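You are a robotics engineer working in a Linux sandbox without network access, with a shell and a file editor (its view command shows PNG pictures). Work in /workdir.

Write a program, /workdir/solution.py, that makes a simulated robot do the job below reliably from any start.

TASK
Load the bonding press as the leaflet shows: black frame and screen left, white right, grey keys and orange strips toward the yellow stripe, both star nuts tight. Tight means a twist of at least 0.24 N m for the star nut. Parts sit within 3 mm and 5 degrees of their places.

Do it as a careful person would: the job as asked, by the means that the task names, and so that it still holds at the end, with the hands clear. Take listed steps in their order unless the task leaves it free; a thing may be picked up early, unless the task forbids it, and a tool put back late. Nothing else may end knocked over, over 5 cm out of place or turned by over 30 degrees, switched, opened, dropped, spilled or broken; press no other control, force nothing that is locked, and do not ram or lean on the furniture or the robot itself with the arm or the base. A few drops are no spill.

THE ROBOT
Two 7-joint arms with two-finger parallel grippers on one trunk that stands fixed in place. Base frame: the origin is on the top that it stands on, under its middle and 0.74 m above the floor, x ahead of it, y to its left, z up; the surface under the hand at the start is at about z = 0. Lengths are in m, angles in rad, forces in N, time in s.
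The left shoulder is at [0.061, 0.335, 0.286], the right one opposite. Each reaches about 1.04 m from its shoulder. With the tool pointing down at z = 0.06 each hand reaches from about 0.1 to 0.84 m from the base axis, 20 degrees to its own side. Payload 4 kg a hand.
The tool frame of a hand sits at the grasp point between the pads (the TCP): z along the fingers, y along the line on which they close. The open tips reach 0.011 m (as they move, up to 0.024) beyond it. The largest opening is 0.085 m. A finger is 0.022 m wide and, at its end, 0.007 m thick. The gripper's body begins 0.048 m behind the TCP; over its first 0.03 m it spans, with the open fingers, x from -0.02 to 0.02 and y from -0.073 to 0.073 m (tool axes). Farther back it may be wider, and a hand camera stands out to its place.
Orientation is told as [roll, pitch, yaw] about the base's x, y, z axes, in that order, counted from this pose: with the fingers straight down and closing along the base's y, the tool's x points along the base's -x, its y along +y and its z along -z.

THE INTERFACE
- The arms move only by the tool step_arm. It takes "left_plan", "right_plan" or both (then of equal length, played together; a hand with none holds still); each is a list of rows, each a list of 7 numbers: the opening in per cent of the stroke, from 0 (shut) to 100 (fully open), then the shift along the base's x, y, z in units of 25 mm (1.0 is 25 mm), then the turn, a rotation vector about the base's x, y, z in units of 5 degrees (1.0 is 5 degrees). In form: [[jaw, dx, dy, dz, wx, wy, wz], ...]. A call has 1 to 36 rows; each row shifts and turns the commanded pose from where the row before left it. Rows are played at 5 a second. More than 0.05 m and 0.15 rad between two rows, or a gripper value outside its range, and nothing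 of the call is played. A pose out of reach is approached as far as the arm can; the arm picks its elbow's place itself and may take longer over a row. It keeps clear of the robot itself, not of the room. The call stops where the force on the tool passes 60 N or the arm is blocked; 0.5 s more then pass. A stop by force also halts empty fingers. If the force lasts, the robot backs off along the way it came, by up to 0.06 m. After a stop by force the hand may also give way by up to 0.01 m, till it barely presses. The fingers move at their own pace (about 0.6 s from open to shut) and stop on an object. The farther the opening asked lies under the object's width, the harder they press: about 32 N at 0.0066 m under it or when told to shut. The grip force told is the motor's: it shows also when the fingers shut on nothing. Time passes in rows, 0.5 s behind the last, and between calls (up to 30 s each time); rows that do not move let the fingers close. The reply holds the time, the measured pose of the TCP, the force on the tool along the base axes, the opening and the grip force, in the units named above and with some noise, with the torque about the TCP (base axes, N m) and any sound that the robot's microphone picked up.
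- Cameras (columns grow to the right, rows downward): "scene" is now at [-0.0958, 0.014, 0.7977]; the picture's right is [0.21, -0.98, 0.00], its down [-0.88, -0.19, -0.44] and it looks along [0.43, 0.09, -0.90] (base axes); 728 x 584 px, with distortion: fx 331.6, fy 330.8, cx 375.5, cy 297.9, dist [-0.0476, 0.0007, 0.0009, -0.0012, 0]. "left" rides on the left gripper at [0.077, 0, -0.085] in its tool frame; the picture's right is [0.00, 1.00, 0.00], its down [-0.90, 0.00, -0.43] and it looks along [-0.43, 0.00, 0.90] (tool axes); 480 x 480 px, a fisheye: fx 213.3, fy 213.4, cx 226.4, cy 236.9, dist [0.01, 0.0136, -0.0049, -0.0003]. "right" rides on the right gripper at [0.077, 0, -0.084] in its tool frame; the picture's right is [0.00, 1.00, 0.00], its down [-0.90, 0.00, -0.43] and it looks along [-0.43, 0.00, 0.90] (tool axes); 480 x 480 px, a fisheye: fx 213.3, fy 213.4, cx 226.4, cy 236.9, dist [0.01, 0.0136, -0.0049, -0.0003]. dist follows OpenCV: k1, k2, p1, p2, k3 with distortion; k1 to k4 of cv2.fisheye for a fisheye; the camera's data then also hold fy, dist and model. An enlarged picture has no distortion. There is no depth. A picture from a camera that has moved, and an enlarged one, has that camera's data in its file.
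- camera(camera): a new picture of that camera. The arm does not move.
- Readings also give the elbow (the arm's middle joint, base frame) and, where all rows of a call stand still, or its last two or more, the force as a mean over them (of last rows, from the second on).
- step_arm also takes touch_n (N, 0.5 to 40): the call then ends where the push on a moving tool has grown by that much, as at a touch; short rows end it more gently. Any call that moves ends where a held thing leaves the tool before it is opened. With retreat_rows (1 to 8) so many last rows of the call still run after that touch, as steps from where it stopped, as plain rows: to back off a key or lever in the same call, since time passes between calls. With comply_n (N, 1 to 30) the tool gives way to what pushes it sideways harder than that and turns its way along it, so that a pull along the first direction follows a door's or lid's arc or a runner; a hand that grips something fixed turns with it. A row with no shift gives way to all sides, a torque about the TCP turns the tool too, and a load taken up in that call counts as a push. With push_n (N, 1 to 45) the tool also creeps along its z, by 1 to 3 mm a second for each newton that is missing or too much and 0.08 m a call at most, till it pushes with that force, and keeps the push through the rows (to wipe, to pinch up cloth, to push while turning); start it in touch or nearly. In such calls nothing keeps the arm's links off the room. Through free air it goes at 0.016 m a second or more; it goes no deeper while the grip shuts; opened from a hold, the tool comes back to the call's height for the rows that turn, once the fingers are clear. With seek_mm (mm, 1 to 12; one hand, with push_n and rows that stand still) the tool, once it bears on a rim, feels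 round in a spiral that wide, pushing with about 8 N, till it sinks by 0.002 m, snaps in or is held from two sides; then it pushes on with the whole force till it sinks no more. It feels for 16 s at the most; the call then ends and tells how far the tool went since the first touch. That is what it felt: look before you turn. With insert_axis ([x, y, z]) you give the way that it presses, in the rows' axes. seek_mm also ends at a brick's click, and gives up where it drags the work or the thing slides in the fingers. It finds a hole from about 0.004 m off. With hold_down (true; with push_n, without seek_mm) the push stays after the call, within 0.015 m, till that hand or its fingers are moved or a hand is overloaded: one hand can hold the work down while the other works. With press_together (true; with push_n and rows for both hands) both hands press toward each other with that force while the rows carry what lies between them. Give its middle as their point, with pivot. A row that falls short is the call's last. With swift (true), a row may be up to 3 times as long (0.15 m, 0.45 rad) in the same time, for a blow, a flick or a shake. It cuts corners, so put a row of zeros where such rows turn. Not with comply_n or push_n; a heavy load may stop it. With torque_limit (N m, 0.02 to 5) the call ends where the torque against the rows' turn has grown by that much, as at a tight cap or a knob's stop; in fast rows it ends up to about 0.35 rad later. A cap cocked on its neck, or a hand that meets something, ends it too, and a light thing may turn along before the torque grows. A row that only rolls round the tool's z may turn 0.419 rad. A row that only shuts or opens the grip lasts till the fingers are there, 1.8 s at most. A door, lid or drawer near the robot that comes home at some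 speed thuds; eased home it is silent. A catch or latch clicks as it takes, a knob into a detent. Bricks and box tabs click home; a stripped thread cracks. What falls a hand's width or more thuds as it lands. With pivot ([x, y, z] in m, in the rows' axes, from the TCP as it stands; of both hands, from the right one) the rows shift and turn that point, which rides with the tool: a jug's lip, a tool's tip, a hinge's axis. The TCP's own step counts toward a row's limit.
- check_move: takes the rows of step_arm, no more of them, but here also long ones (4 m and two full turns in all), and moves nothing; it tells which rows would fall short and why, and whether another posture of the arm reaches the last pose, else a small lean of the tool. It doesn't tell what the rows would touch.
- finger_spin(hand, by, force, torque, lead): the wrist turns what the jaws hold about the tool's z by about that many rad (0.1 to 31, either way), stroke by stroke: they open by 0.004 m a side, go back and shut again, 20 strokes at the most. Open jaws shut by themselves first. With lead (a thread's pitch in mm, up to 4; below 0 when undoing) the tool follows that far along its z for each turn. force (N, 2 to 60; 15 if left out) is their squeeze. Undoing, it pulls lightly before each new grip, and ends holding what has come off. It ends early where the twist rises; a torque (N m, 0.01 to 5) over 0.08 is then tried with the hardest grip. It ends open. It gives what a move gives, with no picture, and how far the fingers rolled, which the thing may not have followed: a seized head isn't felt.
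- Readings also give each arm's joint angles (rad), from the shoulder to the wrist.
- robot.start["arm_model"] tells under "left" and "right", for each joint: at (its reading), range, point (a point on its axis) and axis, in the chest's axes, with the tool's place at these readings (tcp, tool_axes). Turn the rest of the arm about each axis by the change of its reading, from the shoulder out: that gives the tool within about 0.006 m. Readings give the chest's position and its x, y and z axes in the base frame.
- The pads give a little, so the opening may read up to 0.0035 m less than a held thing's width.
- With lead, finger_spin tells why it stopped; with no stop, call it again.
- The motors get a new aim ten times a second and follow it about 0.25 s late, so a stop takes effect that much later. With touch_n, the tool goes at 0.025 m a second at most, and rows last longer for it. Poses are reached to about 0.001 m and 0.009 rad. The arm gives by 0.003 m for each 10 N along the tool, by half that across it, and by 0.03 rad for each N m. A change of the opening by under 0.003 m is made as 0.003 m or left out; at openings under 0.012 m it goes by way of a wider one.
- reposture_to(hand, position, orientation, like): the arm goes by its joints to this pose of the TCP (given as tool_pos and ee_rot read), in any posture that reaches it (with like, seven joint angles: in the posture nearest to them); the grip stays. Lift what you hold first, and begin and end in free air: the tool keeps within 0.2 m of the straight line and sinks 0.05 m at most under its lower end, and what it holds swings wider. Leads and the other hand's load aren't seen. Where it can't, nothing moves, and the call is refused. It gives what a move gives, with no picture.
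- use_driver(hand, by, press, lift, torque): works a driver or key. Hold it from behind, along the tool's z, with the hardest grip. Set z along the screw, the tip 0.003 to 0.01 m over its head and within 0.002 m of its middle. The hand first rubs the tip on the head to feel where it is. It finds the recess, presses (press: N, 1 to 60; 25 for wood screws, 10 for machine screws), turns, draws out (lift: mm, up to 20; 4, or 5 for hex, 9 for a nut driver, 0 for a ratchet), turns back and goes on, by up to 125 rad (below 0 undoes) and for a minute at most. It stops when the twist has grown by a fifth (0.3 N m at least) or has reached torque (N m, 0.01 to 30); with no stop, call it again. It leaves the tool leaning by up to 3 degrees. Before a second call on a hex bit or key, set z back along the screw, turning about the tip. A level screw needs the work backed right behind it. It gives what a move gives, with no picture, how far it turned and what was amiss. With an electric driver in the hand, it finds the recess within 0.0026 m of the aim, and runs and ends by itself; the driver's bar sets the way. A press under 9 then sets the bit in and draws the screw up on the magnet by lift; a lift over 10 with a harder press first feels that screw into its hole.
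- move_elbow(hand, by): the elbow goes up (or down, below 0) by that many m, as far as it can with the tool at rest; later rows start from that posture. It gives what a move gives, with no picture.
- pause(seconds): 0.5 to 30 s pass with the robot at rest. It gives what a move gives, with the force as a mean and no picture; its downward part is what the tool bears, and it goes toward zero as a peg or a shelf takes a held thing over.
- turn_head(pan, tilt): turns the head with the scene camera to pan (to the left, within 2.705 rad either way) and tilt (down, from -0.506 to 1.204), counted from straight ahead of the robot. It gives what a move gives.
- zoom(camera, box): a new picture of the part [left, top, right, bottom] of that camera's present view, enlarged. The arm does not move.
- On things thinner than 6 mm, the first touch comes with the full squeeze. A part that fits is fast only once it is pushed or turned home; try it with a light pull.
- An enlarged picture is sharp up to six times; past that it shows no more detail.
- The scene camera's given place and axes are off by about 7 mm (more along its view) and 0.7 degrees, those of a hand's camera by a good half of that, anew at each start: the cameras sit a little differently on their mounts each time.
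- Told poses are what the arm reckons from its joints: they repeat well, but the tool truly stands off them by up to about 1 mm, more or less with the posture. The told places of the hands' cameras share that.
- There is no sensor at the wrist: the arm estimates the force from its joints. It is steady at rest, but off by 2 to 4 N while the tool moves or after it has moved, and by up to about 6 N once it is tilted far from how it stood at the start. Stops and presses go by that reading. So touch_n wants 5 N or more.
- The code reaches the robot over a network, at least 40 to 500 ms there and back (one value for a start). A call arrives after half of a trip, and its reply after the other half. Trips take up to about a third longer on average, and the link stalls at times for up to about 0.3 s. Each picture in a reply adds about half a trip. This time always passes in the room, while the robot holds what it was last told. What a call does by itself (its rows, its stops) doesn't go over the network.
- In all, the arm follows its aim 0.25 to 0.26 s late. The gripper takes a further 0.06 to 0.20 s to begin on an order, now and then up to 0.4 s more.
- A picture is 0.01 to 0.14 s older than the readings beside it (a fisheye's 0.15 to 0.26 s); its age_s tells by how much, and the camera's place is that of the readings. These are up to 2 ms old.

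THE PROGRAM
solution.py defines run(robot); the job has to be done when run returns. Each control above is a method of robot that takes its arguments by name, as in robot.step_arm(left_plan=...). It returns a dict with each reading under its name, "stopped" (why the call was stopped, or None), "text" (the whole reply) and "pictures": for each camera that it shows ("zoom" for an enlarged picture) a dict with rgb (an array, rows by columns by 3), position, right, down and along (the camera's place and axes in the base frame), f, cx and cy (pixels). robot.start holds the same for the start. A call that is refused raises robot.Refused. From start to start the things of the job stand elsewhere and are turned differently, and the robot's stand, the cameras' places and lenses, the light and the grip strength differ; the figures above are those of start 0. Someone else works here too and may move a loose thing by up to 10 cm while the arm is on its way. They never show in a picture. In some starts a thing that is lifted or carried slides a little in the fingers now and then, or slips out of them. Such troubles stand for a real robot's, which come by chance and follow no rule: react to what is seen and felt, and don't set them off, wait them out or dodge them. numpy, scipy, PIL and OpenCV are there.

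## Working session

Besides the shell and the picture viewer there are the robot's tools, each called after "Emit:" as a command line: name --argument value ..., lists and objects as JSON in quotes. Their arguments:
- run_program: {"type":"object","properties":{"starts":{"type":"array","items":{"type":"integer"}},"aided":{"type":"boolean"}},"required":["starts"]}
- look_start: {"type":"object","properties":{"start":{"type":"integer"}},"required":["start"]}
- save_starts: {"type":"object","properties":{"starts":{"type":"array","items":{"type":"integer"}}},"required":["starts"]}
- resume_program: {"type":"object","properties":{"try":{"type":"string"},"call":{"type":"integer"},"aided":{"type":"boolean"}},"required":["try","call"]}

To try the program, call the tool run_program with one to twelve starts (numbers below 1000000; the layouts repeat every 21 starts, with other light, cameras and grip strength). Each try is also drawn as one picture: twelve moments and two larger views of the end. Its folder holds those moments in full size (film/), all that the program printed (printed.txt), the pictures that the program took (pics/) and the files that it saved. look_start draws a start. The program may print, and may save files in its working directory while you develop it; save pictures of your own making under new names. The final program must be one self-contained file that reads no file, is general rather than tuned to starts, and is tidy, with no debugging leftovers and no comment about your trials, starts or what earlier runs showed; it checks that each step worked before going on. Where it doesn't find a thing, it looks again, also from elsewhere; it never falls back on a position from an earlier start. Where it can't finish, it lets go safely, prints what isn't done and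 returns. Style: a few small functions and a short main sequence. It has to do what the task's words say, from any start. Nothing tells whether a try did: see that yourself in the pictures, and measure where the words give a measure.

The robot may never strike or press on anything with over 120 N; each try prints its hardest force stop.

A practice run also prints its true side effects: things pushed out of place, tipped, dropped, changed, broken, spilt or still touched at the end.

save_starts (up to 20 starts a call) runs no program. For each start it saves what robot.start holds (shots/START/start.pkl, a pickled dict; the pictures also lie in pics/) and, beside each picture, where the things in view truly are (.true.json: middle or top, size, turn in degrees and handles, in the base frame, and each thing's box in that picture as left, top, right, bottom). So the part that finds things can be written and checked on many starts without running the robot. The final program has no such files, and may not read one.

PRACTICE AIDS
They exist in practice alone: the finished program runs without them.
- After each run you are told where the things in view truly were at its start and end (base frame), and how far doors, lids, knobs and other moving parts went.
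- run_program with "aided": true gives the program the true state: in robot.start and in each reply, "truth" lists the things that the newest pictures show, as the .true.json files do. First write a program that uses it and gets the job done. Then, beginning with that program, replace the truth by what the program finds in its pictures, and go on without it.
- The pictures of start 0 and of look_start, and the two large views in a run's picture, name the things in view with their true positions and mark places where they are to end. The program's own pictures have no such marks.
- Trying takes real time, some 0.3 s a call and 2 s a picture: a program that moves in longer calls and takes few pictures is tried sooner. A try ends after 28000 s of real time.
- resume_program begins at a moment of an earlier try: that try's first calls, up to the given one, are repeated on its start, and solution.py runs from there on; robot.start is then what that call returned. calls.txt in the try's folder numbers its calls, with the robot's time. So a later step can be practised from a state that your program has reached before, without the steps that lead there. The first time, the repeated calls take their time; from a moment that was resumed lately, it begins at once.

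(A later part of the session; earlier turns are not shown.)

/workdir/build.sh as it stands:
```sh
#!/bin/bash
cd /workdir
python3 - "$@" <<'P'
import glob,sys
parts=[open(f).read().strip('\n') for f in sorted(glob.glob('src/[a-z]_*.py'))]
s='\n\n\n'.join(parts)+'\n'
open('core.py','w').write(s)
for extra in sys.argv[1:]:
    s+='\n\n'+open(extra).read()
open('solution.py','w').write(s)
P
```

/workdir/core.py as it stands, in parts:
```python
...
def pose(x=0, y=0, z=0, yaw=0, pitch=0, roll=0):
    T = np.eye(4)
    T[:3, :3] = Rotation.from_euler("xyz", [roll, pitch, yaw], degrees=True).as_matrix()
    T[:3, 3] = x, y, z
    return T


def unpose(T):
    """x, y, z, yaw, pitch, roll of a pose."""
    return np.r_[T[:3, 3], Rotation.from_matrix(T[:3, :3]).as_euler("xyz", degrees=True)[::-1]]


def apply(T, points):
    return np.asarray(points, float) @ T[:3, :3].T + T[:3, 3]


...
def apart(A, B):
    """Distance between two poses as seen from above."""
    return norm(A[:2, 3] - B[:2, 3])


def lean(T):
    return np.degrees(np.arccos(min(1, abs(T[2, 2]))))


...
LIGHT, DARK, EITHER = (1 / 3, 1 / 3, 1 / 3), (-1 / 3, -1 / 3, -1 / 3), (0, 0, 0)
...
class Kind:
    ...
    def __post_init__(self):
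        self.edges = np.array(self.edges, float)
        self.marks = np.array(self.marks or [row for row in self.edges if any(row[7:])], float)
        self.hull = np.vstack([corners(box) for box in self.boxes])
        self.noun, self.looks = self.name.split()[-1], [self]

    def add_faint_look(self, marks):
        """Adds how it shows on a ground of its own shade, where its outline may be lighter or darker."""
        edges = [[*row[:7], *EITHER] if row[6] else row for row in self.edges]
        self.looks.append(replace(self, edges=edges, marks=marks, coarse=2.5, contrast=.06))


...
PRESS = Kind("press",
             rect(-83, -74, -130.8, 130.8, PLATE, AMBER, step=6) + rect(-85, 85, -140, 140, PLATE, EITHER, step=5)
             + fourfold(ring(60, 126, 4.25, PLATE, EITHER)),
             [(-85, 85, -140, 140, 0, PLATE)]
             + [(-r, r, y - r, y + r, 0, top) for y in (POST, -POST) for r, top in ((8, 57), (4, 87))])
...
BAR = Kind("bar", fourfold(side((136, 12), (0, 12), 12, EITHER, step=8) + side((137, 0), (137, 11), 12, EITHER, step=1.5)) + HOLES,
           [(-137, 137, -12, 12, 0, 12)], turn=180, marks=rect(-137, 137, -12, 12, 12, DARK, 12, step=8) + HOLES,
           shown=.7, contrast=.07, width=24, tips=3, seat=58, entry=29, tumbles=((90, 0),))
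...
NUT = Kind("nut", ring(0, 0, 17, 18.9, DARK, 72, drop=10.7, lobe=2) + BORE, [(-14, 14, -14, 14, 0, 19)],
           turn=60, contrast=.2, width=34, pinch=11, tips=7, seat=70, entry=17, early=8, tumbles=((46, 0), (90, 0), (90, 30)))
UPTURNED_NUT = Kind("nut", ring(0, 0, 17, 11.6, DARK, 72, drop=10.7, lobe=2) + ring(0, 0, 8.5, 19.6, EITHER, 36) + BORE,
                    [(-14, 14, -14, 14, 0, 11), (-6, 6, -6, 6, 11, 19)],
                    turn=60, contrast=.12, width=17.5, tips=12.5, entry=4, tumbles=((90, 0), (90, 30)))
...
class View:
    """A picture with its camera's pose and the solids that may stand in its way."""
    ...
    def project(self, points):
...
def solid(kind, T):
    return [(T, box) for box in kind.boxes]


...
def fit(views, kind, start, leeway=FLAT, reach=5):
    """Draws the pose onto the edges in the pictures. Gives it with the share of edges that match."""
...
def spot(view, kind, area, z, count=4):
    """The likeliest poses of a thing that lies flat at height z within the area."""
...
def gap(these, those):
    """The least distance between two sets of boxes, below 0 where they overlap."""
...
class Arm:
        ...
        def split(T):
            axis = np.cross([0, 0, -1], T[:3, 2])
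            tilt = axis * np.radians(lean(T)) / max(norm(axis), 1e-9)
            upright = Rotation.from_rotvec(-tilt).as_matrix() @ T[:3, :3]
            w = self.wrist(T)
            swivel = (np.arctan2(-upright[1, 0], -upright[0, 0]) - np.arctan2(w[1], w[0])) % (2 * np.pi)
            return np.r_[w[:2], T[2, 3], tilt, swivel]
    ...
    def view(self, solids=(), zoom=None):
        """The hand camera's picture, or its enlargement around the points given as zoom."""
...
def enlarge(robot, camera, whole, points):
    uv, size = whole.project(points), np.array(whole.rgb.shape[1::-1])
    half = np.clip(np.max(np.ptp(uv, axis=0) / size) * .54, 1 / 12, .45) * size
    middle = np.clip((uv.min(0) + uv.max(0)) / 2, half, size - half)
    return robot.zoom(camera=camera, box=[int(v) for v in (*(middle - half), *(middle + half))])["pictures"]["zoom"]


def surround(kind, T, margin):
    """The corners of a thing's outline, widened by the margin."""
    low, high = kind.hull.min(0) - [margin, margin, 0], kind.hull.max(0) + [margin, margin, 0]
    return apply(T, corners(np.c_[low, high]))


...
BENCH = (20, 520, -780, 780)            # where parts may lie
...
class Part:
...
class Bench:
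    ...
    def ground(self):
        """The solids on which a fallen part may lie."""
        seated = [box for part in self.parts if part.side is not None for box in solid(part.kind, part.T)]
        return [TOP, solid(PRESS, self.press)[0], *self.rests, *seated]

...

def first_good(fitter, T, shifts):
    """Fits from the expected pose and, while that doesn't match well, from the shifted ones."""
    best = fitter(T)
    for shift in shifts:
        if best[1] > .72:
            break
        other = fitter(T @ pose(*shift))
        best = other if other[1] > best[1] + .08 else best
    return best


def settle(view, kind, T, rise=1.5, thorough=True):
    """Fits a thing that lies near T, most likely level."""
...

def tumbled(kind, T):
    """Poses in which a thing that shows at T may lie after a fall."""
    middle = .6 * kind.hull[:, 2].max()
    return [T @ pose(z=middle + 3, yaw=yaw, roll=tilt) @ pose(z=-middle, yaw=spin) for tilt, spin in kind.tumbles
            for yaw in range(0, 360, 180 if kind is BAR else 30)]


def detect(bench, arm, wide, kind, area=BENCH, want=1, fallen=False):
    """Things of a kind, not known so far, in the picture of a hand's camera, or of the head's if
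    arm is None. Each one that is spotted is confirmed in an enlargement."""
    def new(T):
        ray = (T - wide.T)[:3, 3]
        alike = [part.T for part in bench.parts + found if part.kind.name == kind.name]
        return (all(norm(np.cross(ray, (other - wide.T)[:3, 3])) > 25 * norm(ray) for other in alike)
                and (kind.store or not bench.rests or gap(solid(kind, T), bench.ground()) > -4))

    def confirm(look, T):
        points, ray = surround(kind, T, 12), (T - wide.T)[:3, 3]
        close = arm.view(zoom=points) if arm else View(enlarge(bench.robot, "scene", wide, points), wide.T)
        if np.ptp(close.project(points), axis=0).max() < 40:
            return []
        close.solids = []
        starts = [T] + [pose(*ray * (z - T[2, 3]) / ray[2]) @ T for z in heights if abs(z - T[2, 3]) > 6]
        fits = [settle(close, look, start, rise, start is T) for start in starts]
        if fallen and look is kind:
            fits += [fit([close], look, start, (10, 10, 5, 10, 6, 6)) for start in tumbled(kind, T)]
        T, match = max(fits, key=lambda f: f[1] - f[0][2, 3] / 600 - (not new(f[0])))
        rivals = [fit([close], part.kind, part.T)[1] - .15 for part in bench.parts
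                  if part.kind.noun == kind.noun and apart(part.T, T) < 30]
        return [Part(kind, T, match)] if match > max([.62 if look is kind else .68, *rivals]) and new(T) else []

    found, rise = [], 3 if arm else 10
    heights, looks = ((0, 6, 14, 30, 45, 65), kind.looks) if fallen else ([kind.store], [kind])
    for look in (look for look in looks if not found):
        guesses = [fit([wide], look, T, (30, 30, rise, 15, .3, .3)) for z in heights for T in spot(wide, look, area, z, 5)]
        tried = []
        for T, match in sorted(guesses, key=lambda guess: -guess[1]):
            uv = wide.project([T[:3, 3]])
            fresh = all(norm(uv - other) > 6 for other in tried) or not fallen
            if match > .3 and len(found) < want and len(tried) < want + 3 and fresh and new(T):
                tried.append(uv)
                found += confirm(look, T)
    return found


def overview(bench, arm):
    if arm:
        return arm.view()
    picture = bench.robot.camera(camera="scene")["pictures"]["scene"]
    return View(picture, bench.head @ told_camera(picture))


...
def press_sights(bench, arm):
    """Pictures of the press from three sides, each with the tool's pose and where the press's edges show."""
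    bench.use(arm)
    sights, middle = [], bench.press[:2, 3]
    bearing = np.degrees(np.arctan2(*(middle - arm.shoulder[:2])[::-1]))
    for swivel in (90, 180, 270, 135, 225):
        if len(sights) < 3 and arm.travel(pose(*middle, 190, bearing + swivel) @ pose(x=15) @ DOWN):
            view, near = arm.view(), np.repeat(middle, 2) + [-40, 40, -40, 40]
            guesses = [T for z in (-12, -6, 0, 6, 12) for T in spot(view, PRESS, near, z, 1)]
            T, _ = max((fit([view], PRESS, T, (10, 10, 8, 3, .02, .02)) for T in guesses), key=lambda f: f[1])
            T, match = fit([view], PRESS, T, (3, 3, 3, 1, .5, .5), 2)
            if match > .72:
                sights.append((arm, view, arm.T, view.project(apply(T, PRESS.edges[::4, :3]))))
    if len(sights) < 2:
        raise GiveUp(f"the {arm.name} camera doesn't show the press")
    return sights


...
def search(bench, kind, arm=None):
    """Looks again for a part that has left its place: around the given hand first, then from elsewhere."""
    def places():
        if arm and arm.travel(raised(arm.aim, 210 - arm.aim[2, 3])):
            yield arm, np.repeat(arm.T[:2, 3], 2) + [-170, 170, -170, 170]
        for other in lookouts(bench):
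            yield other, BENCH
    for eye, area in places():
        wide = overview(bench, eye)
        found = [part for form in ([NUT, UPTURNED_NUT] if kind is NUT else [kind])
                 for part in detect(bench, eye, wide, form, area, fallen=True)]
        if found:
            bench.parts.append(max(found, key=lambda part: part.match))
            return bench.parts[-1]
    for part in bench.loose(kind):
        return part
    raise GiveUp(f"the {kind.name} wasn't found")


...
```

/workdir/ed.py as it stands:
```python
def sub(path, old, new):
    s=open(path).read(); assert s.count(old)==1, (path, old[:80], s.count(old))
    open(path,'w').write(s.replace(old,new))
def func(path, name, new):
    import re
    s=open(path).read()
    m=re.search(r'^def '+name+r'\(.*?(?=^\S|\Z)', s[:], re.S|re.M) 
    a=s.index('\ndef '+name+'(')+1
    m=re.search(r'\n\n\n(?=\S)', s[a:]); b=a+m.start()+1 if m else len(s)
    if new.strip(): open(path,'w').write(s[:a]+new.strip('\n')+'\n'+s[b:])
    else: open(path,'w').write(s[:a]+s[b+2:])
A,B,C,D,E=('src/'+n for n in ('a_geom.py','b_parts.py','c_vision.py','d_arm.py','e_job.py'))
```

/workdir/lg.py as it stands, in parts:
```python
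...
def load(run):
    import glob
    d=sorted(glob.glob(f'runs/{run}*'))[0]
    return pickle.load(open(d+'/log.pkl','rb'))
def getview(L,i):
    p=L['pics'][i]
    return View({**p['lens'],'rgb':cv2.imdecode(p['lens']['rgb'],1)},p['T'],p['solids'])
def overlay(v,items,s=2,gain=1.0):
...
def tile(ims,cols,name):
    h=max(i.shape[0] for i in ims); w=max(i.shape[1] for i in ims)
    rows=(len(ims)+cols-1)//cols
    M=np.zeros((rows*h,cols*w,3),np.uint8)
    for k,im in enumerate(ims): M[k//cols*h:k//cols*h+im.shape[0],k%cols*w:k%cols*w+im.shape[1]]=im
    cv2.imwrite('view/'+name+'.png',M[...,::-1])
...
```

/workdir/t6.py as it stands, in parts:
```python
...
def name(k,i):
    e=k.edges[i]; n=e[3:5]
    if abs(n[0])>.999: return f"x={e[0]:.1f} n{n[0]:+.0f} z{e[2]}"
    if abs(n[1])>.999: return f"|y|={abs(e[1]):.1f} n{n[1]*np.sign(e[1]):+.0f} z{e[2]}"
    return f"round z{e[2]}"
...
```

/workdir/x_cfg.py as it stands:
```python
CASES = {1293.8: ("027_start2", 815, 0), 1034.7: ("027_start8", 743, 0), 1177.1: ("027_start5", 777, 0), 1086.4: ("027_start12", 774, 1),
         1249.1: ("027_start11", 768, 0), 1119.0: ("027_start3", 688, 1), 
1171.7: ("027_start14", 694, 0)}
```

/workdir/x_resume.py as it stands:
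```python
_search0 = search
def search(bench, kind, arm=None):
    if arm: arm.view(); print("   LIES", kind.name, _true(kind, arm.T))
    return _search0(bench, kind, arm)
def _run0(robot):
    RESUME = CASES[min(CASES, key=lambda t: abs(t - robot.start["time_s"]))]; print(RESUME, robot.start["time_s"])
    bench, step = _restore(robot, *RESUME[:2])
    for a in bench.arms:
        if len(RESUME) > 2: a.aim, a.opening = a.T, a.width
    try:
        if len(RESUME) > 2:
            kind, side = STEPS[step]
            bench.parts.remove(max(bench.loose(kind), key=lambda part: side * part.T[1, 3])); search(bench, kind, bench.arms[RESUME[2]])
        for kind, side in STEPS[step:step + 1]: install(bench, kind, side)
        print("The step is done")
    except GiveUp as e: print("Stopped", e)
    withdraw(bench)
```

View /workdir/view/a.png

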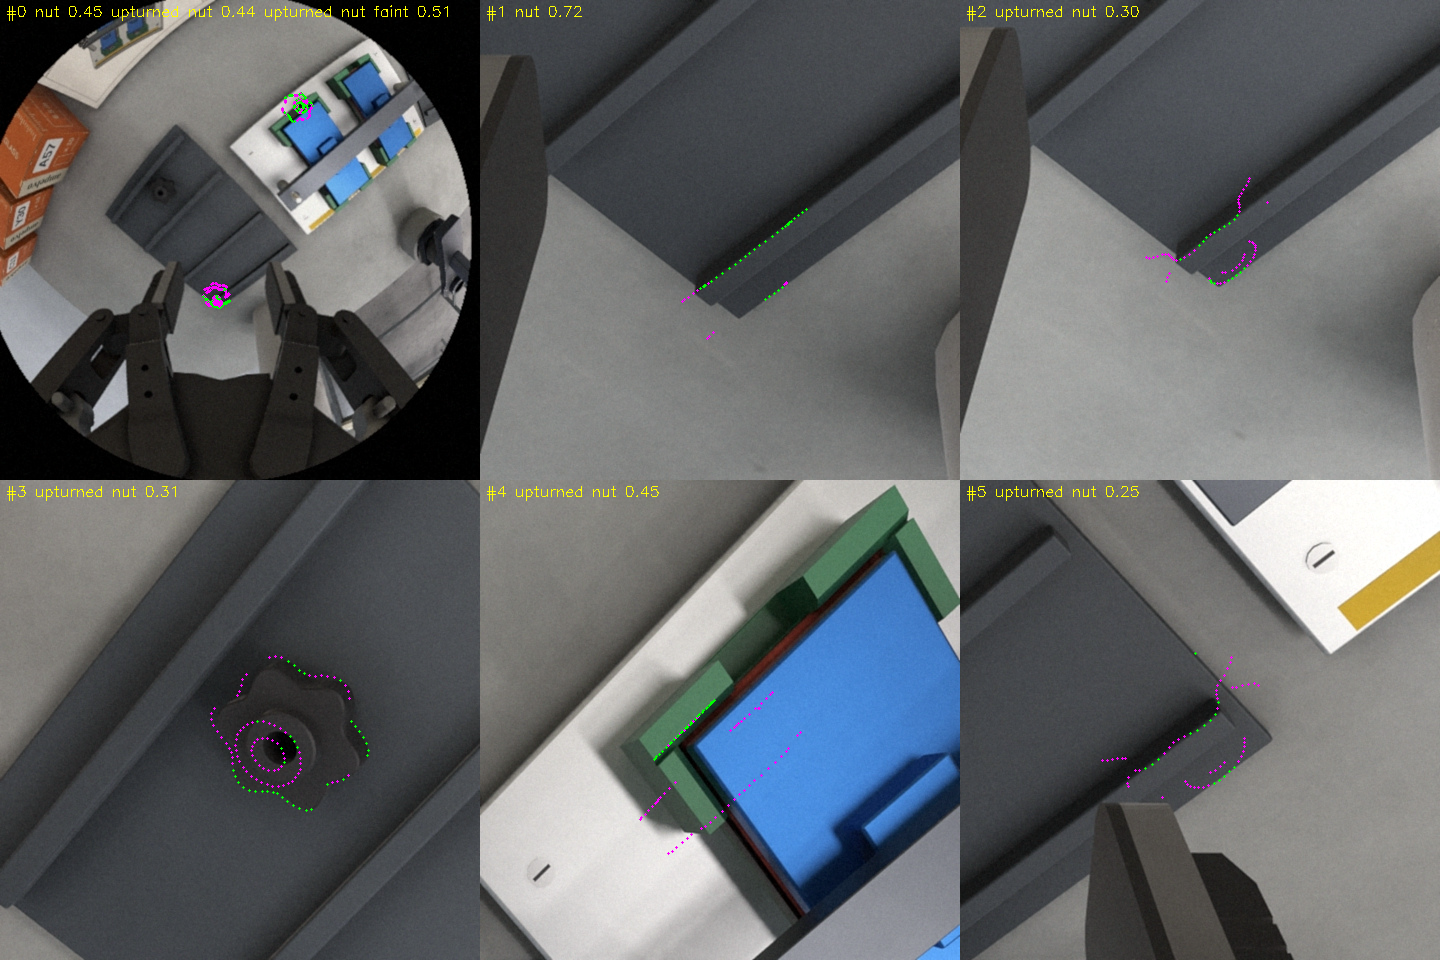

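```bash
cd /workdir && cat > p4.py <<'E'
from ed import *
sub(B,'''        self.noun, self.looks = self.name.split()[-1], [self]

    def add_faint_look(self, marks):
        """Adds how it shows on a ground of its own shade, where its outline may be lighter or darker."""
        edges = [[*row[:7], *EITHER] if row[6] else row for row in self.edges]
        self.looks.append(replace(self, edges=edges, marks=marks, coarse=2.5, contrast=.06))
''','''        self.noun, self.plain, self.looks = self.name.split()[-1], self, [self]

    def add_faint_look(self, marks):
        """Adds how it shows on a ground of its own shade, where its outline may be lighter or darker."""
        edges = [[*row[:7], *EITHER] if row[6] else row for row in self.edges]
        self.looks.append(replace(self, edges=edges, marks=marks, coarse=2.5, contrast=.06))
        self.looks[-1].plain = self
''')
func(E,"tumbled",'''
def tumbled(kind, T):
    """Poses in which a thing that shows at T may lie after a fall."""
    middle = .6 * kind.hull[:, 2].max()
    return [T @ pose(z=middle + 3, yaw=yaw, roll=tilt) @ pose(z=-middle, yaw=spin) for tilt, spin in kind.tumbles
            for yaw in range(0, 360, 180 if kind is BAR else 30)]


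def readings(view, look, T, heights, rise):
    """What a thing that was spotted at T may be: at that height or another along the ray, or tumbled."""
    ray, kind = (T - view.T)[:3, 3], look.plain
    others = [pose(*ray * (z - T[2, 3]) / ray[2]) @ T for z in heights if abs(z - T[2, 3]) > 6]
    fits = [settle(view, look, start, rise, start is T and look is kind) for start in [T, *others]]
    fits += [fit([view], look, start, (10, 10, 5, 10, 6, 6)) for start in tumbled(look, T) if others and look is kind]
    return [Part(kind, T, match - .06 * (look is not kind)) for T, match in fits if -ray @ T[:3, 2] > .3 * norm(ray)]
''')
func(E,"detect",'''
def detect(bench, arm, wide, kind, area=BENCH, want=1, fallen=False):
    """Things of a kind, not known so far, in the picture of a hand's camera, or of the head's if
    arm is None. Each one that is spotted is confirmed in an enlargement."""
    def new(T):
        ray = (T - wide.T)[:3, 3]
        alike = [part.T for part in bench.parts + found if part.kind.name == kind.name]
        return (all(norm(np.cross(ray, (other - wide.T)[:3, 3])) > 25 * norm(ray) for other in alike)
                and (kind.store or not bench.rests or gap(solid(kind, T), bench.ground()) > -4))

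    def confirm(T):
        points = surround(kind, T, 12)
        close = arm.view(zoom=points) if arm else View(enlarge(bench.robot, "scene", wide, points), wide.T)
        if np.ptp(close.project(points), axis=0).max() < 40:
            return []
        close.solids = []
        parts = [part for look in looks for part in readings(close, look, T, heights, rise) if new(part.T)]
        rivals = [fit([close], part.kind, part.T)[1] - .15 for part in bench.parts
                  if part.kind.noun == kind.noun and apart(part.T, T) < 40]
        parts = [part for part in parts if part.match > max([.62, *rivals])]
        return sorted(parts, key=lambda part: part.T[2, 3] / 600 - part.match)[:1]

    found, tried, rise, heights, looks = [], [], 3 if arm else 10, [kind.store], [kind]
    if fallen:
        heights, looks = (0, 6, 14, 30, 45, 65), kind.looks + (UPTURNED_NUT.looks if kind is NUT else [])
    for look in (look for look in looks if not found):
        guesses = [fit([wide], look, T, (30, 30, rise, 15, .3, .3)) for z in heights for T in spot(wide, look, area, z, 5)]
        tries = len(tried) + want + 3
        for T, match in sorted(guesses, key=lambda guess: -guess[1]):
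            uv = wide.project(apply(T, [[0, 0, 10], [kind.hull[:, 0].max() * (kind.turn > 60), 0, 10]]))
            fresh = all(norm(uv - other) > 6 for other in tried)
            if match > .3 and len(found) < want and len(tried) < tries and fresh and new(T):
                tried.append(uv)
                found += confirm(T)
    return found
''')
sub(E,'''        wide = overview(bench, eye)
        found = [part for form in ([NUT, UPTURNED_NUT] if kind is NUT else [kind])
                 for part in detect(bench, eye, wide, form, area, fallen=True)]
        if found:
            bench.parts.append(max(found, key=lambda part: part.match))
            return bench.parts[-1]
''','''        for part in detect(bench, eye, overview(bench, eye), kind, area, fallen=True):
            bench.parts.append(part)
            return part
''')
E
python3 p4.py; sed -i "s/r' (t\\\\d+|\\\\?) ',l/r' (t\\\\d+|\\\\?) ',l+' '/" sum.py; grep -n LIES sum.py; ./build.sh; cat > t22.py <<'E'
from lg import *
import time
for run,idx in [("032_start5",range(1,8)),("028_start2",range(1,10)),("029_start11",[19,63,151,193,121,155,152,156,7]),("030_start11",[1,2,3,4])]:
    L=load(run)
    for i in idx:
        v=getview(L,i); v.solids=[]; f=[f for f in L['fits'] if i in f['v']][0]; t=time.time()
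        out=[]
        for look in NUT.looks+UPTURNED_NUT.looks:
            p=max(readings(v,look,f['start'],(0,6,14,30,45,65),3),key=lambda p:p.match-p.T[2,3]/600,default=None)
            if p: out.append(f"{p.match:.2f}"+(str(np.rint(np.r_[p.T[:3,3],lean(p.T)]).astype(int)) if p.match>.55 else ''))
        print(run,i,out,'%.1fs'%(time.time()-t))
E
python3 t22.py
```

```text
19:        elif 'LIES' in l: ev.append('('+re.search(r' (t\d+|\?) ',l+' ')[1]+')')
032_start5 1 ['0.14', '0.26', '0.22', '0.25'] 2.9s
032_start5 2 ['0.13', '0.11', '0.19', '0.11'] 2.9s
032_start5 3 ['0.25', '0.37', '0.29', '0.35'] 3.0s
032_start5 4 ['0.20', '0.29', '0.29', '0.32'] 3.2s
032_start5 5 ['0.11', '0.18', '0.16', '0.15'] 3.0s
032_start5 6 ['0.27', '0.22', '0.27', '0.30'] 3.1s
032_start5 7 ['0.14', '0.15', '0.17', '0.18'] 3.2s
028_start2 1 ['0.14', '0.14', '0.20', '0.09'] 3.2s
028_start2 2 ['0.16', '0.16', '0.18', '0.22'] 3.1s
028_start2 3 ['0.17', '0.28', '0.14', '0.17'] 3.0s
028_start2 4 ['0.29', '0.76[334  89   4   0]', '0.27', '0.32'] 3.1s
028_start2 5 ['0.20', '0.08', '0.18', '0.13'] 3.0s
028_start2 6 ['0.18', '0.15', '0.21', '0.15'] 3.0s
028_start2 7 ['0.33', '0.76[333  89   5   0]', '0.23', '0.38'] 3.1s
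028_start2 8 ['0.12', '0.24', '0.22', '0.24'] 3.1s
028_start2 9 ['0.16', '0.21', '0.14', '0.27'] 3.1s
029_start11 19 ['0.29', '0.36', '0.23', '0.34'] 3.0s
029_start11 63 ['0.52', '0.50', '0.86[368  92  14  89]', '0.35'] 3.1s
029_start11 151 ['0.80[377  72  21  89]', '0.37', '0.45', '0.35'] 3.1s
029_start11 193 ['0.42', '0.39', '0.52', '0.31'] 3.3s
029_start11 121 ['0.25', '0.22', '0.17', '0.14'] 3.2s
029_start11 155 ['0.51', '0.55', '0.56[ 255 -140    1    0]', '0.57[ 255 -139    1    0]'] 3.2s
029_start11 152 ['0.41', '0.57[ 308 -118   -2    3]', '0.54', '0.59[ 308 -120    1    5]'] 3.3s
029_start11 156 ['0.23', '0.36', '0.29', '0.34'] 3.1s
029_start11 7 ['0.17', '0.26', '0.30', '0.32'] 3.3s
030_start11 1 ['0.18', '0.23', '0.13', '0.32'] 3.2s
030_start11 2 ['0.18', '0.24', '0.15', '0.29'] 3.3s
030_start11 3 ['0.37', '0.46', '0.76[369  88  17  89]', '0.39'] 3.2s
030_start11 4 ['0.36', '0.30', '0.43', '0.35'] 3.1s
```

```bash
cd /workdir && cat > t23.py <<'E'
from lg import *
L=load("032_start5"); v=getview(L,3); v.solids=[]; f=[f for f in L['fits'] if 3 in f['v']][0]; print(unpose(f['start']))
look=UPTURNED_NUT.looks[1]
for yaw in range(0,60,10):
    T,q=settle(v,look,pose(364,295,5,yaw),3,False); print(yaw,round(q,2),unpose(T))
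for z in (0,6,14):
    T=spot(v,look,np.repeat(f['start'][:2,3],2)+[-15,15,-15,15],z,1)[0]; print(z,unpose(T), [round(settle(v,look,T@pose(yaw=y),3,False)[1],2) for y in (0,20,40)])
T,q=max((settle(v,look,pose(364,295,5,yaw),3,False) for yaw in range(0,60,10)),key=lambda f:f[1])
tile([overlay(v,[(look,T)],1.5,2.0)],1,'a')
E
python3 t23.py
```

```text
[364.48 275.85  64.99  30.74   0.     0.  ]
0 0.46 [363.42 293.28  11.48  -1.68   2.38   2.33]
10 0.82 [364.86 295.94   3.81  25.3    0.01  -0.01]
20 0.82 [364.85 295.95   3.81  25.31   0.01  -0.01]
30 0.82 [364.85 295.94   3.83  25.37   0.01  -0.01]
40 0.82 [364.86 295.95   3.81  25.35   0.02  -0.01]
50 0.51 [364.87 296.15   3.33  46.39   0.01   0.01]
0 [371.98 278.35   0.    40.     0.     0.  ] [np.float64(0.26), np.float64(0.22), np.float64(0.26)]
6 [371.98 275.85   6.    40.     0.     0.  ] [np.float64(0.26), np.float64(0.25), np.float64(0.26)]
14 [364.48 288.35  14.    40.     0.     0.  ] [np.float64(0.82), np.float64(0.43), np.float64(0.77)]
```

```bash
cd /workdir && cat > p5.py <<'E'
from ed import *
func(E,"readings",'''
def readings(view, look, T, heights, rise):
    """What a thing that was spotted at T may be: at that height or another along the ray, or tumbled."""
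    ray, kind = (T - view.T)[:3, 3], look.plain
    others = [pose(*ray * (z - T[2, 3]) / ray[2]) @ T for z in heights if abs(z - T[2, 3]) > 6]
    if look is kind:
        fits = [settle(view, look, start, rise, start is T) for start in [T, *others]]
        fits += [fit([view], look, start, (10, 10, 5, 10, 6, 6)) for start in tumbled(look, T) if others]
    else:
        starts = [spot(view, look, square(start, 15), start[2, 3], 1)[0] for start in [T, *others]]
        fits = [settle(view, look, start @ pose(yaw=yaw), rise, False) for start in starts for yaw in (0, kind.turn / 2)]
    return [Part(kind, T, match - .06 * (look is not kind)) for T, match in fits if -ray @ T[:3, 2] > .3 * norm(ray)]
''')
sub(E,'''def first_good(''','''def square(T, half):
    """The area around a pose."""
    return np.repeat(T[:2, 3], 2) + [-half, half, -half, half]


def first_good(''')
sub(E,'''            view, near = arm.view(), np.repeat(middle, 2) + [-40, 40, -40, 40]
            guesses = [T for z in (-12, -6, 0, 6, 12) for T in spot(view, PRESS, near, z, 1)]
''','''            view = arm.view()
            guesses = [T for z in (-12, -6, 0, 6, 12) for T in spot(view, PRESS, square(bench.press, 40), z, 1)]
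''')
sub(E,"np.repeat(arm.T[:2, 3], 2) + [-170, 170, -170, 170]","square(arm.T, 170)")
E
python3 p5.py; ./build.sh; python3 t22.py | cut -c1-140
```

```text
032_start5 1 ['0.14', '0.22', '0.22', '0.23'] 3.5s
032_start5 2 ['0.13', '0.17', '0.19', '0.20'] 3.6s
032_start5 3 ['0.25', '0.45', '0.29', '0.76[365 296   4   0]'] 3.5s
032_start5 4 ['0.20', '0.36', '0.29', '0.33'] 3.5s
032_start5 5 ['0.11', '0.19', '0.16', '0.27'] 3.4s
032_start5 6 ['0.27', '0.32', '0.27', '0.35'] 3.4s
032_start5 7 ['0.14', '0.22', '0.17', '0.25'] 3.5s
028_start2 1 ['0.14', '0.19', '0.20', '0.14'] 3.3s
028_start2 2 ['0.16', '0.15', '0.18', '0.20'] 3.3s
028_start2 3 ['0.17', '0.21', '0.14', '0.24'] 3.2s
028_start2 4 ['0.29', '0.76[333  89   4   0]', '0.27', '0.40'] 3.2s
028_start2 5 ['0.20', '0.16', '0.18', '0.14'] 3.4s
028_start2 6 ['0.18', '0.19', '0.21', '0.23'] 3.3s
028_start2 7 ['0.33', '0.77[333  89   5   0]', '0.23', '0.40'] 3.4s
028_start2 8 ['0.12', '0.35', '0.22', '0.29'] 3.4s
028_start2 9 ['0.16', '0.29', '0.14', '0.19'] 3.4s
029_start11 19 ['0.29', '0.35', '0.23', '0.37'] 3.2s
029_start11 63 ['0.52', '0.39', '0.86[368  92  14  89]', '0.38'] 3.3s
029_start11 151 ['0.80[377  72  21  89]', '0.41', '0.45', '0.34'] 3.3s
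029_start11 193 ['0.42', '0.45', '0.52', '0.37'] 3.2s
029_start11 121 ['0.25', '0.23', '0.17', '0.23'] 3.4s
029_start11 155 ['0.51', '0.57[ 260 -130    6    0]', '0.56[ 255 -140    1    0]', '0.58[ 260 -128    7    9]'] 3.4s
029_start11 152 ['0.41', '0.66[324 -35  45   5]', '0.54', '0.53'] 3.2s
029_start11 156 ['0.23', '0.45', '0.29', '0.45'] 3.2s
029_start11 7 ['0.17', '0.26', '0.30', '0.28'] 3.3s
030_start11 1 ['0.18', '0.28', '0.13', '0.28'] 3.1s
030_start11 2 ['0.18', '0.31', '0.15', '0.32'] 3.3s
030_start11 3 ['0.37', '0.33', '0.76[369  88  17  89]', '0.33'] 3.3s
030_start11 4 ['0.36', '0.27', '0.43', '0.31'] 3.4s
```

```bash
cd /workdir && python3 - <<'E'
from ed import *
sub(E,'''        if np.ptp(close.project(points), axis=0).max() < 40:
            return []
        close.solids = []
        parts = [part for look in looks for part in readings(close, look, T, heights, rise) if new(part.T)]
''','''        close.solids, size = [], np.ptp(close.project(points), axis=0).max()
        parts = [part for look in looks if size > (40 if look is look.plain else 160)
                 for part in readings(close, look, T, heights, rise) if new(part.T)]
''')
E
awk '/== block -1/,/== bar/' runs/027_start12/printed.txt | grep -E "search|look_at|route|LIES" | cut -c1-190 | sed -n 8,30p
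```

```text
 [617] route <block [ 435.92 -163.88   -1.41  109.63   -0.39    3.73]> -> <right cost 8 grip [ 3.37  0.   35.55  0.   15.    0.  ] to [  0.  -52.   37.8 180. ]>
 [621] look_at <block [ 434.91 -164.17   -0.15  109.38   -0.01   -0.  ]> -> view q=1.00/1 #142 truth [ 435 -165   10] -161.0 t0
 [624] look_at <block [ 434.81 -163.9     0.57  109.57   -0.02    0.  ]> -> view q=0.98/1 #143 truth [ 435 -165   10] -161.0 t0
   LIES block truth [323 -29  13] -100.0 t2 []
 [655] search block -> <block [320.16  23.21  44.02  -6.72   0.26  11.54]>
 [655] route <block [320.16  23.21  44.02  -6.72   0.26  11.54]> -> <right cost 0 grip [ 0.    0.   33.53  0.   -0.    0.  ] to [  0.  -52.   37.8  -0. ]>
 [659] look_at <block [320.16  23.21  44.02  -6.72   0.26  11.54]> -> None q=0.16/108 #153 truth [323 -29  13] -100.0 t2
   LIES block truth [323 -29  13] -100.0 t2 []
 [680] search block -> <block [343.36  48.51  62.59 -10.76   2.9   13.71]>
 [680] route <block [343.36  48.51  62.59 -10.76   2.9   13.71]> -> <right cost 0 grip [ 0.    0.   33.53  0.   -0.    0.  ] to [  0.  -52.   37.8  -0. ]>
 [684] look_at <block [343.36  48.51  62.59 -10.76   2.9   13.71]> -> None q=0.01/108 #162 truth [323 -29  13] -100.0 t2
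   LIES block truth [323 -29  13] -100.0 t2 []
 [707] search block -> <block [342.94  48.57  62.79 -10.68   2.86  13.67]>
 [707] route <block [342.94  48.57  62.79 -10.68   2.86  13.67]> -> <left cost 4 grip [  0.     0.    33.53 180.    -0.     0.  ] to [  0.  -52.   37.8  -0. ]>
 [710] look_at <block [342.94  48.57  62.79 -10.68   2.86  13.67]> -> None q=0.02/108 #172 truth [323 -29  13] -100.0 t2
   LIES block truth [323 -29  13] -100.0 t2 []
 [730] search block -> <block [319.86  23.93  44.13  -6.56   0.22  11.59]>
 [730] route <block [319.86  23.93  44.13  -6.56   0.22  11.59]> -> <right cost 4 grip [  0.     0.    33.53 180.    -0.     0.  ] to [  0.  -52.   37.8  -0. ]>
 [735] look_at <block [319.86  23.93  44.13  -6.56   0.22  11.59]> -> None q=0.22/108 #181 truth [323 -29  13] -100.0 t2
   LIES block truth [323 -29  13] -100.0 t2 []
 [742] search block -> <block [322.14 -29.43   2.07 170.06  -3.52   1.66]>
 [742] route <block [322.14 -29.43   2.07 170.06  -3.52   1.66]> -> <right cost 4 grip [  0.     0.    33.53 180.    -0.     0.  ] to [  0.  -52.   37.8 180. ]>
 [747] look_at <block [322.67 -28.82   2.74 170.36  -2.6    0.04]> -> view q=1.00/2 #184 truth [323 -29  13] -100.0 t2
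```

```bash
cd /workdir && python3 - <<'E'
from ed import *
sub(E,"gap(solid(kind, T), bench.ground()) > -4))","gap(solid(kind, T), bench.ground()) > (-7 if fallen else -4)))")
E
./build.sh dev.py x_cfg.py x_resume.py && python3 -c "import solution"
```

```text
(no output)
```

Emit:
resume_program --try "027_start5" --call 789 --aided true

```text
start 5: the program ran to its end; ended at 1781 s after 214 calls; force stops 0; side effects: none; picture: runs/034_start5/film.png
truly, at the start (base frame, m): alignment mould middle [0.179, 0.524, 0.014], turned -146.0 degrees; black phone frame middle [0.215, 0.259, 0.017], turned -90.0 degrees; black front screen middle [0.36, 0.354, 0.016], turned 90.0 degrees; silicone pad middle [0.219, -0.162, 0.017], turned -101.0 degrees; pressure block middle [0.446, -0.073, 0.01], turned -9.0 degrees; alignment mould middle [0.251, -0.442, 0.014], turned -42.0 degrees; white phone frame middle [0.214, 0.353, 0.017], turned 90.0 degrees; white front screen middle [0.361, 0.26, 0.016], turned -90.0 degrees; silicone pad middle [0.202, -0.254, 0.017], turned -101.0 degrees; pressure block middle [0.428, -0.245, 0.01], turned -101.0 degrees; bridge bar middle [0.372, 0.057, 0.006], turned -88.0 degrees; star nut middle [0.455, 0.508, 0.01], turned 151.0 degrees; star nut middle [0.37, -0.367, 0.01], turned -73.0 degrees; ribbed screen rest middle [0.284, 0.307, 0.007], turned -90.0 degrees; ribbed mat rest middle [0.211, -0.208, 0.007], turned -101.0 degrees; press leaflet middle [0.612, 0.063, 0.133], turned -93.0 degrees
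truly, at the end (base frame, m): alignment mould middle [0.258, 0.102, 0.03], turned 90.0 degrees; black phone frame middle [0.258, 0.102, 0.027], turned -90.0 degrees; black front screen middle [0.258, 0.102, 0.031], turned -90.0 degrees; silicone pad middle [0.258, 0.101, 0.035], turned -90.0 degrees; pressure block middle [0.257, 0.102, 0.048], turned 90.0 degrees; alignment mould middle [0.258, -0.002, 0.03], turned -90.0 degrees; white phone frame middle [0.258, -0.002, 0.027], turned -90.0 degrees; white front screen middle [0.258, -0.002, 0.031], turned -90.0 degrees; silicone pad middle [0.258, -0.001, 0.035], turned -90.0 degrees; pressure block middle [0.257, -0.001, 0.048], turned -90.0 degrees; bridge bar middle [0.257, 0.049, 0.064], turned -90.0 degrees; star nut middle [0.258, 0.172, 0.08], turned -73.0 degrees; star nut middle [0.37, -0.367, 0.01], turned -73.0 degrees; ribbed screen rest middle [0.284, 0.307, 0.007], turned -90.0 degrees; ribbed mat rest middle [0.211, -0.208, 0.007], turned -101.0 degrees; sealed cragfil carton middle [0.617, -0.385, 0.052], turned -93.0 degrees
.1031] [1.302, 0.749, 0.197, 1.445, -0.169, 0.972, -1.7] [-0.05, -0.12, -0.01] the twist at the wrist rose to the torque asked for
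      jaws 0: width 34.0 squeeze 41.6 z 103.1 F [-1.8, 0.6, -0.1] tq before 0.04
      jaws 48: width 48.0 squeeze 0.1 z 102.8 F [-2.0, 1.9, -0.9] tq before 0.74
      jaws 0: width 35.2 squeeze 42.0 z 102.7 F [-1.9, -0.6, 1.5] tq before 0.1
      jaws 48: width 48.0 squeeze 0.0 z 103.0 F [0.6, 2.2, -0.5] tq before 0.54
 [982] resists -> True q=0.82/15 #69 truth [258 172  80] -73.0 t0 [36.7, 36.6, 36.6, 17.5, 17.6, 17.6, 16.5, 16.6, 16.6]
      jaws 42: width 42.0 squeeze 0.1 z 102.9 F [0.5, 2.2, -0.5] tq before 0.02
 [987] look_at <nut [ 257.74  171.64   69.89 -103.41    0.02    0.02]> -> view q=0.94/1 #70 truth [258 172  80] -73.0 t0
 [989] sight -> [257.37  49.56   0.39  -0.1    0.01   0.01] q=0.79/1 #70
 [989] inspect -> seated truth [258 172  80] -73.0 t0 lies [ 0.15 -0.3  -0.51 16.69 -0.03 -0.01]
The step is done
END [1780.9, 991] real 363 s cpu 162
```

Emit:
resume_program --try "027_start3" --call 799 --aided true

```text
start 3: the program ran to its end; ended at 2173 s after 430 calls; force stops 0; side effects: none; picture: runs/035_start3/film.png
truly, at the start (base frame, m): alignment mould middle [0.341, 0.68, 0.014], turned 84.0 degrees; black phone frame middle [0.234, 0.361, 0.017], turned -81.0 degrees; black front screen middle [0.364, 0.476, 0.016], turned 99.0 degrees; silicone pad middle [0.19, -0.053, 0.017], turned -116.0 degrees; pressure block middle [0.408, -0.293, 0.01], turned -119.0 degrees; alignment mould middle [0.244, -0.351, 0.014], turned 60.0 degrees; white phone frame middle [0.22, 0.454, 0.017], turned 99.0 degrees; white front screen middle [0.379, 0.383, 0.016], turned -81.0 degrees; silicone pad middle [0.15, -0.138, 0.017], turned -116.0 degrees; pressure block middle [0.457, -0.145, 0.01], turned -90.0 degrees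; bridge bar middle [0.403, 0.137, 0.006], turned -76.0 degrees; star nut middle [0.362, 0.58, 0.01], turned 135.0 degrees; star nut middle [0.428, -0.046, 0.01], turned 99.0 degrees; press leaflet middle [0.564, 0.153, 0.133], turned -89.0 degrees; ribbed mat rest middle [0.17, -0.095, 0.007], turned -116.0 degrees; sealed cragfil carton middle [0.621, -0.155, 0.052], turned -89.0 degrees
truly, at the end (base frame, m): alignment mould middle [0.258, 0.202, 0.03], turned 90.0 degrees; black phone frame middle [0.258, 0.202, 0.027], turned -90.0 degrees; black front screen middle [0.258, 0.202, 0.031], turned -91.0 degrees; silicone pad middle [0.258, 0.203, 0.035], turned -90.0 degrees; pressure block middle [0.257, 0.099, 0.048], turned -90.0 degrees; alignment mould middle [0.258, 0.098, 0.03], turned 90.0 degrees; white phone frame middle [0.258, 0.098, 0.027], turned -90.0 degrees; white front screen middle [0.258, 0.098, 0.031], turned -90.0 degrees; silicone pad middle [0.258, 0.098, 0.035], turned -90.0 degrees; pressure block middle [0.258, 0.202, 0.048], turned -90.0 degrees; bridge bar middle [0.258, 0.151, 0.064], turned -90.0 degrees; star nut middle [0.289, 0.248, 0.034], turned 22.0 degrees; star nut middle [0.258, 0.272, 0.08], turned 49.0 degrees; ribbed screen rest middle [0.296, 0.418, 0.007], turned -81.0 degrees; sealed ampelvo carton middle [0.619, 0.59, 0.051], turned -88.0 degrees; sealed cragfil carton middle [0.617, -0.285, 0.052], turned -93.0 degrees
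08
      jaws 48: width 48.0 squeeze 0.0 z 102.3 F [-0.5, 0.3, -1.7] tq before 0.26
      jaws 0: width 34.4 squeeze 40.1 z 102.2 F [-1.7, 2.0, -1.2] tq before -0.27
      jaws 48: width 48.4 squeeze 0.0 z 101.9 F [-2.0, -0.7, -0.4] tq before -0.05
      jaws 0: width 34.4 squeeze 40.3 z 102.0 F [-1.8, -0.6, -0.3] tq before -0.11
      jaws 48: width 47.6 squeeze 0.1 z 101.7 F [-2.6, -1.3, -0.8] tq before -0.06
 [1109] resists -> True q=0.84/20 #182 truth [258 272  80] 49.0 t0 [37.8, 37.8, 37.9, 37.9, 25.8, 25.7, 19.3, 19.3, 19.3, 19.3, 18.7, 18.7, 18.7, 18.7, 18.7]
      jaws 42: width 41.6 squeeze 0.1 z 101.8 F [-2.5, -1.4, -0.8] tq before -0.35
 [1114] look_at <nut [258.32 272.3   70.63  78.58   0.01  -0.  ]> -> view q=0.89/1 #183 truth [258 272  80] 49.0 t0
 [1116] sight -> [257.58 149.71   0.76   0.08   0.    -0.  ] q=0.79/1 #183
 [1116] inspect -> seated truth [258 272  80] 49.0 t0 lies [ 0.92  0.19 -0.12 18.49 -0.   -0.01]
The step is done
END [2172.6, 1118] real 869 s cpu 496
```

```bash
cd /workdir && ./build.sh dev.py && python3 -c "import solution" && cp -r src src_036
```

```text
(no output)
```

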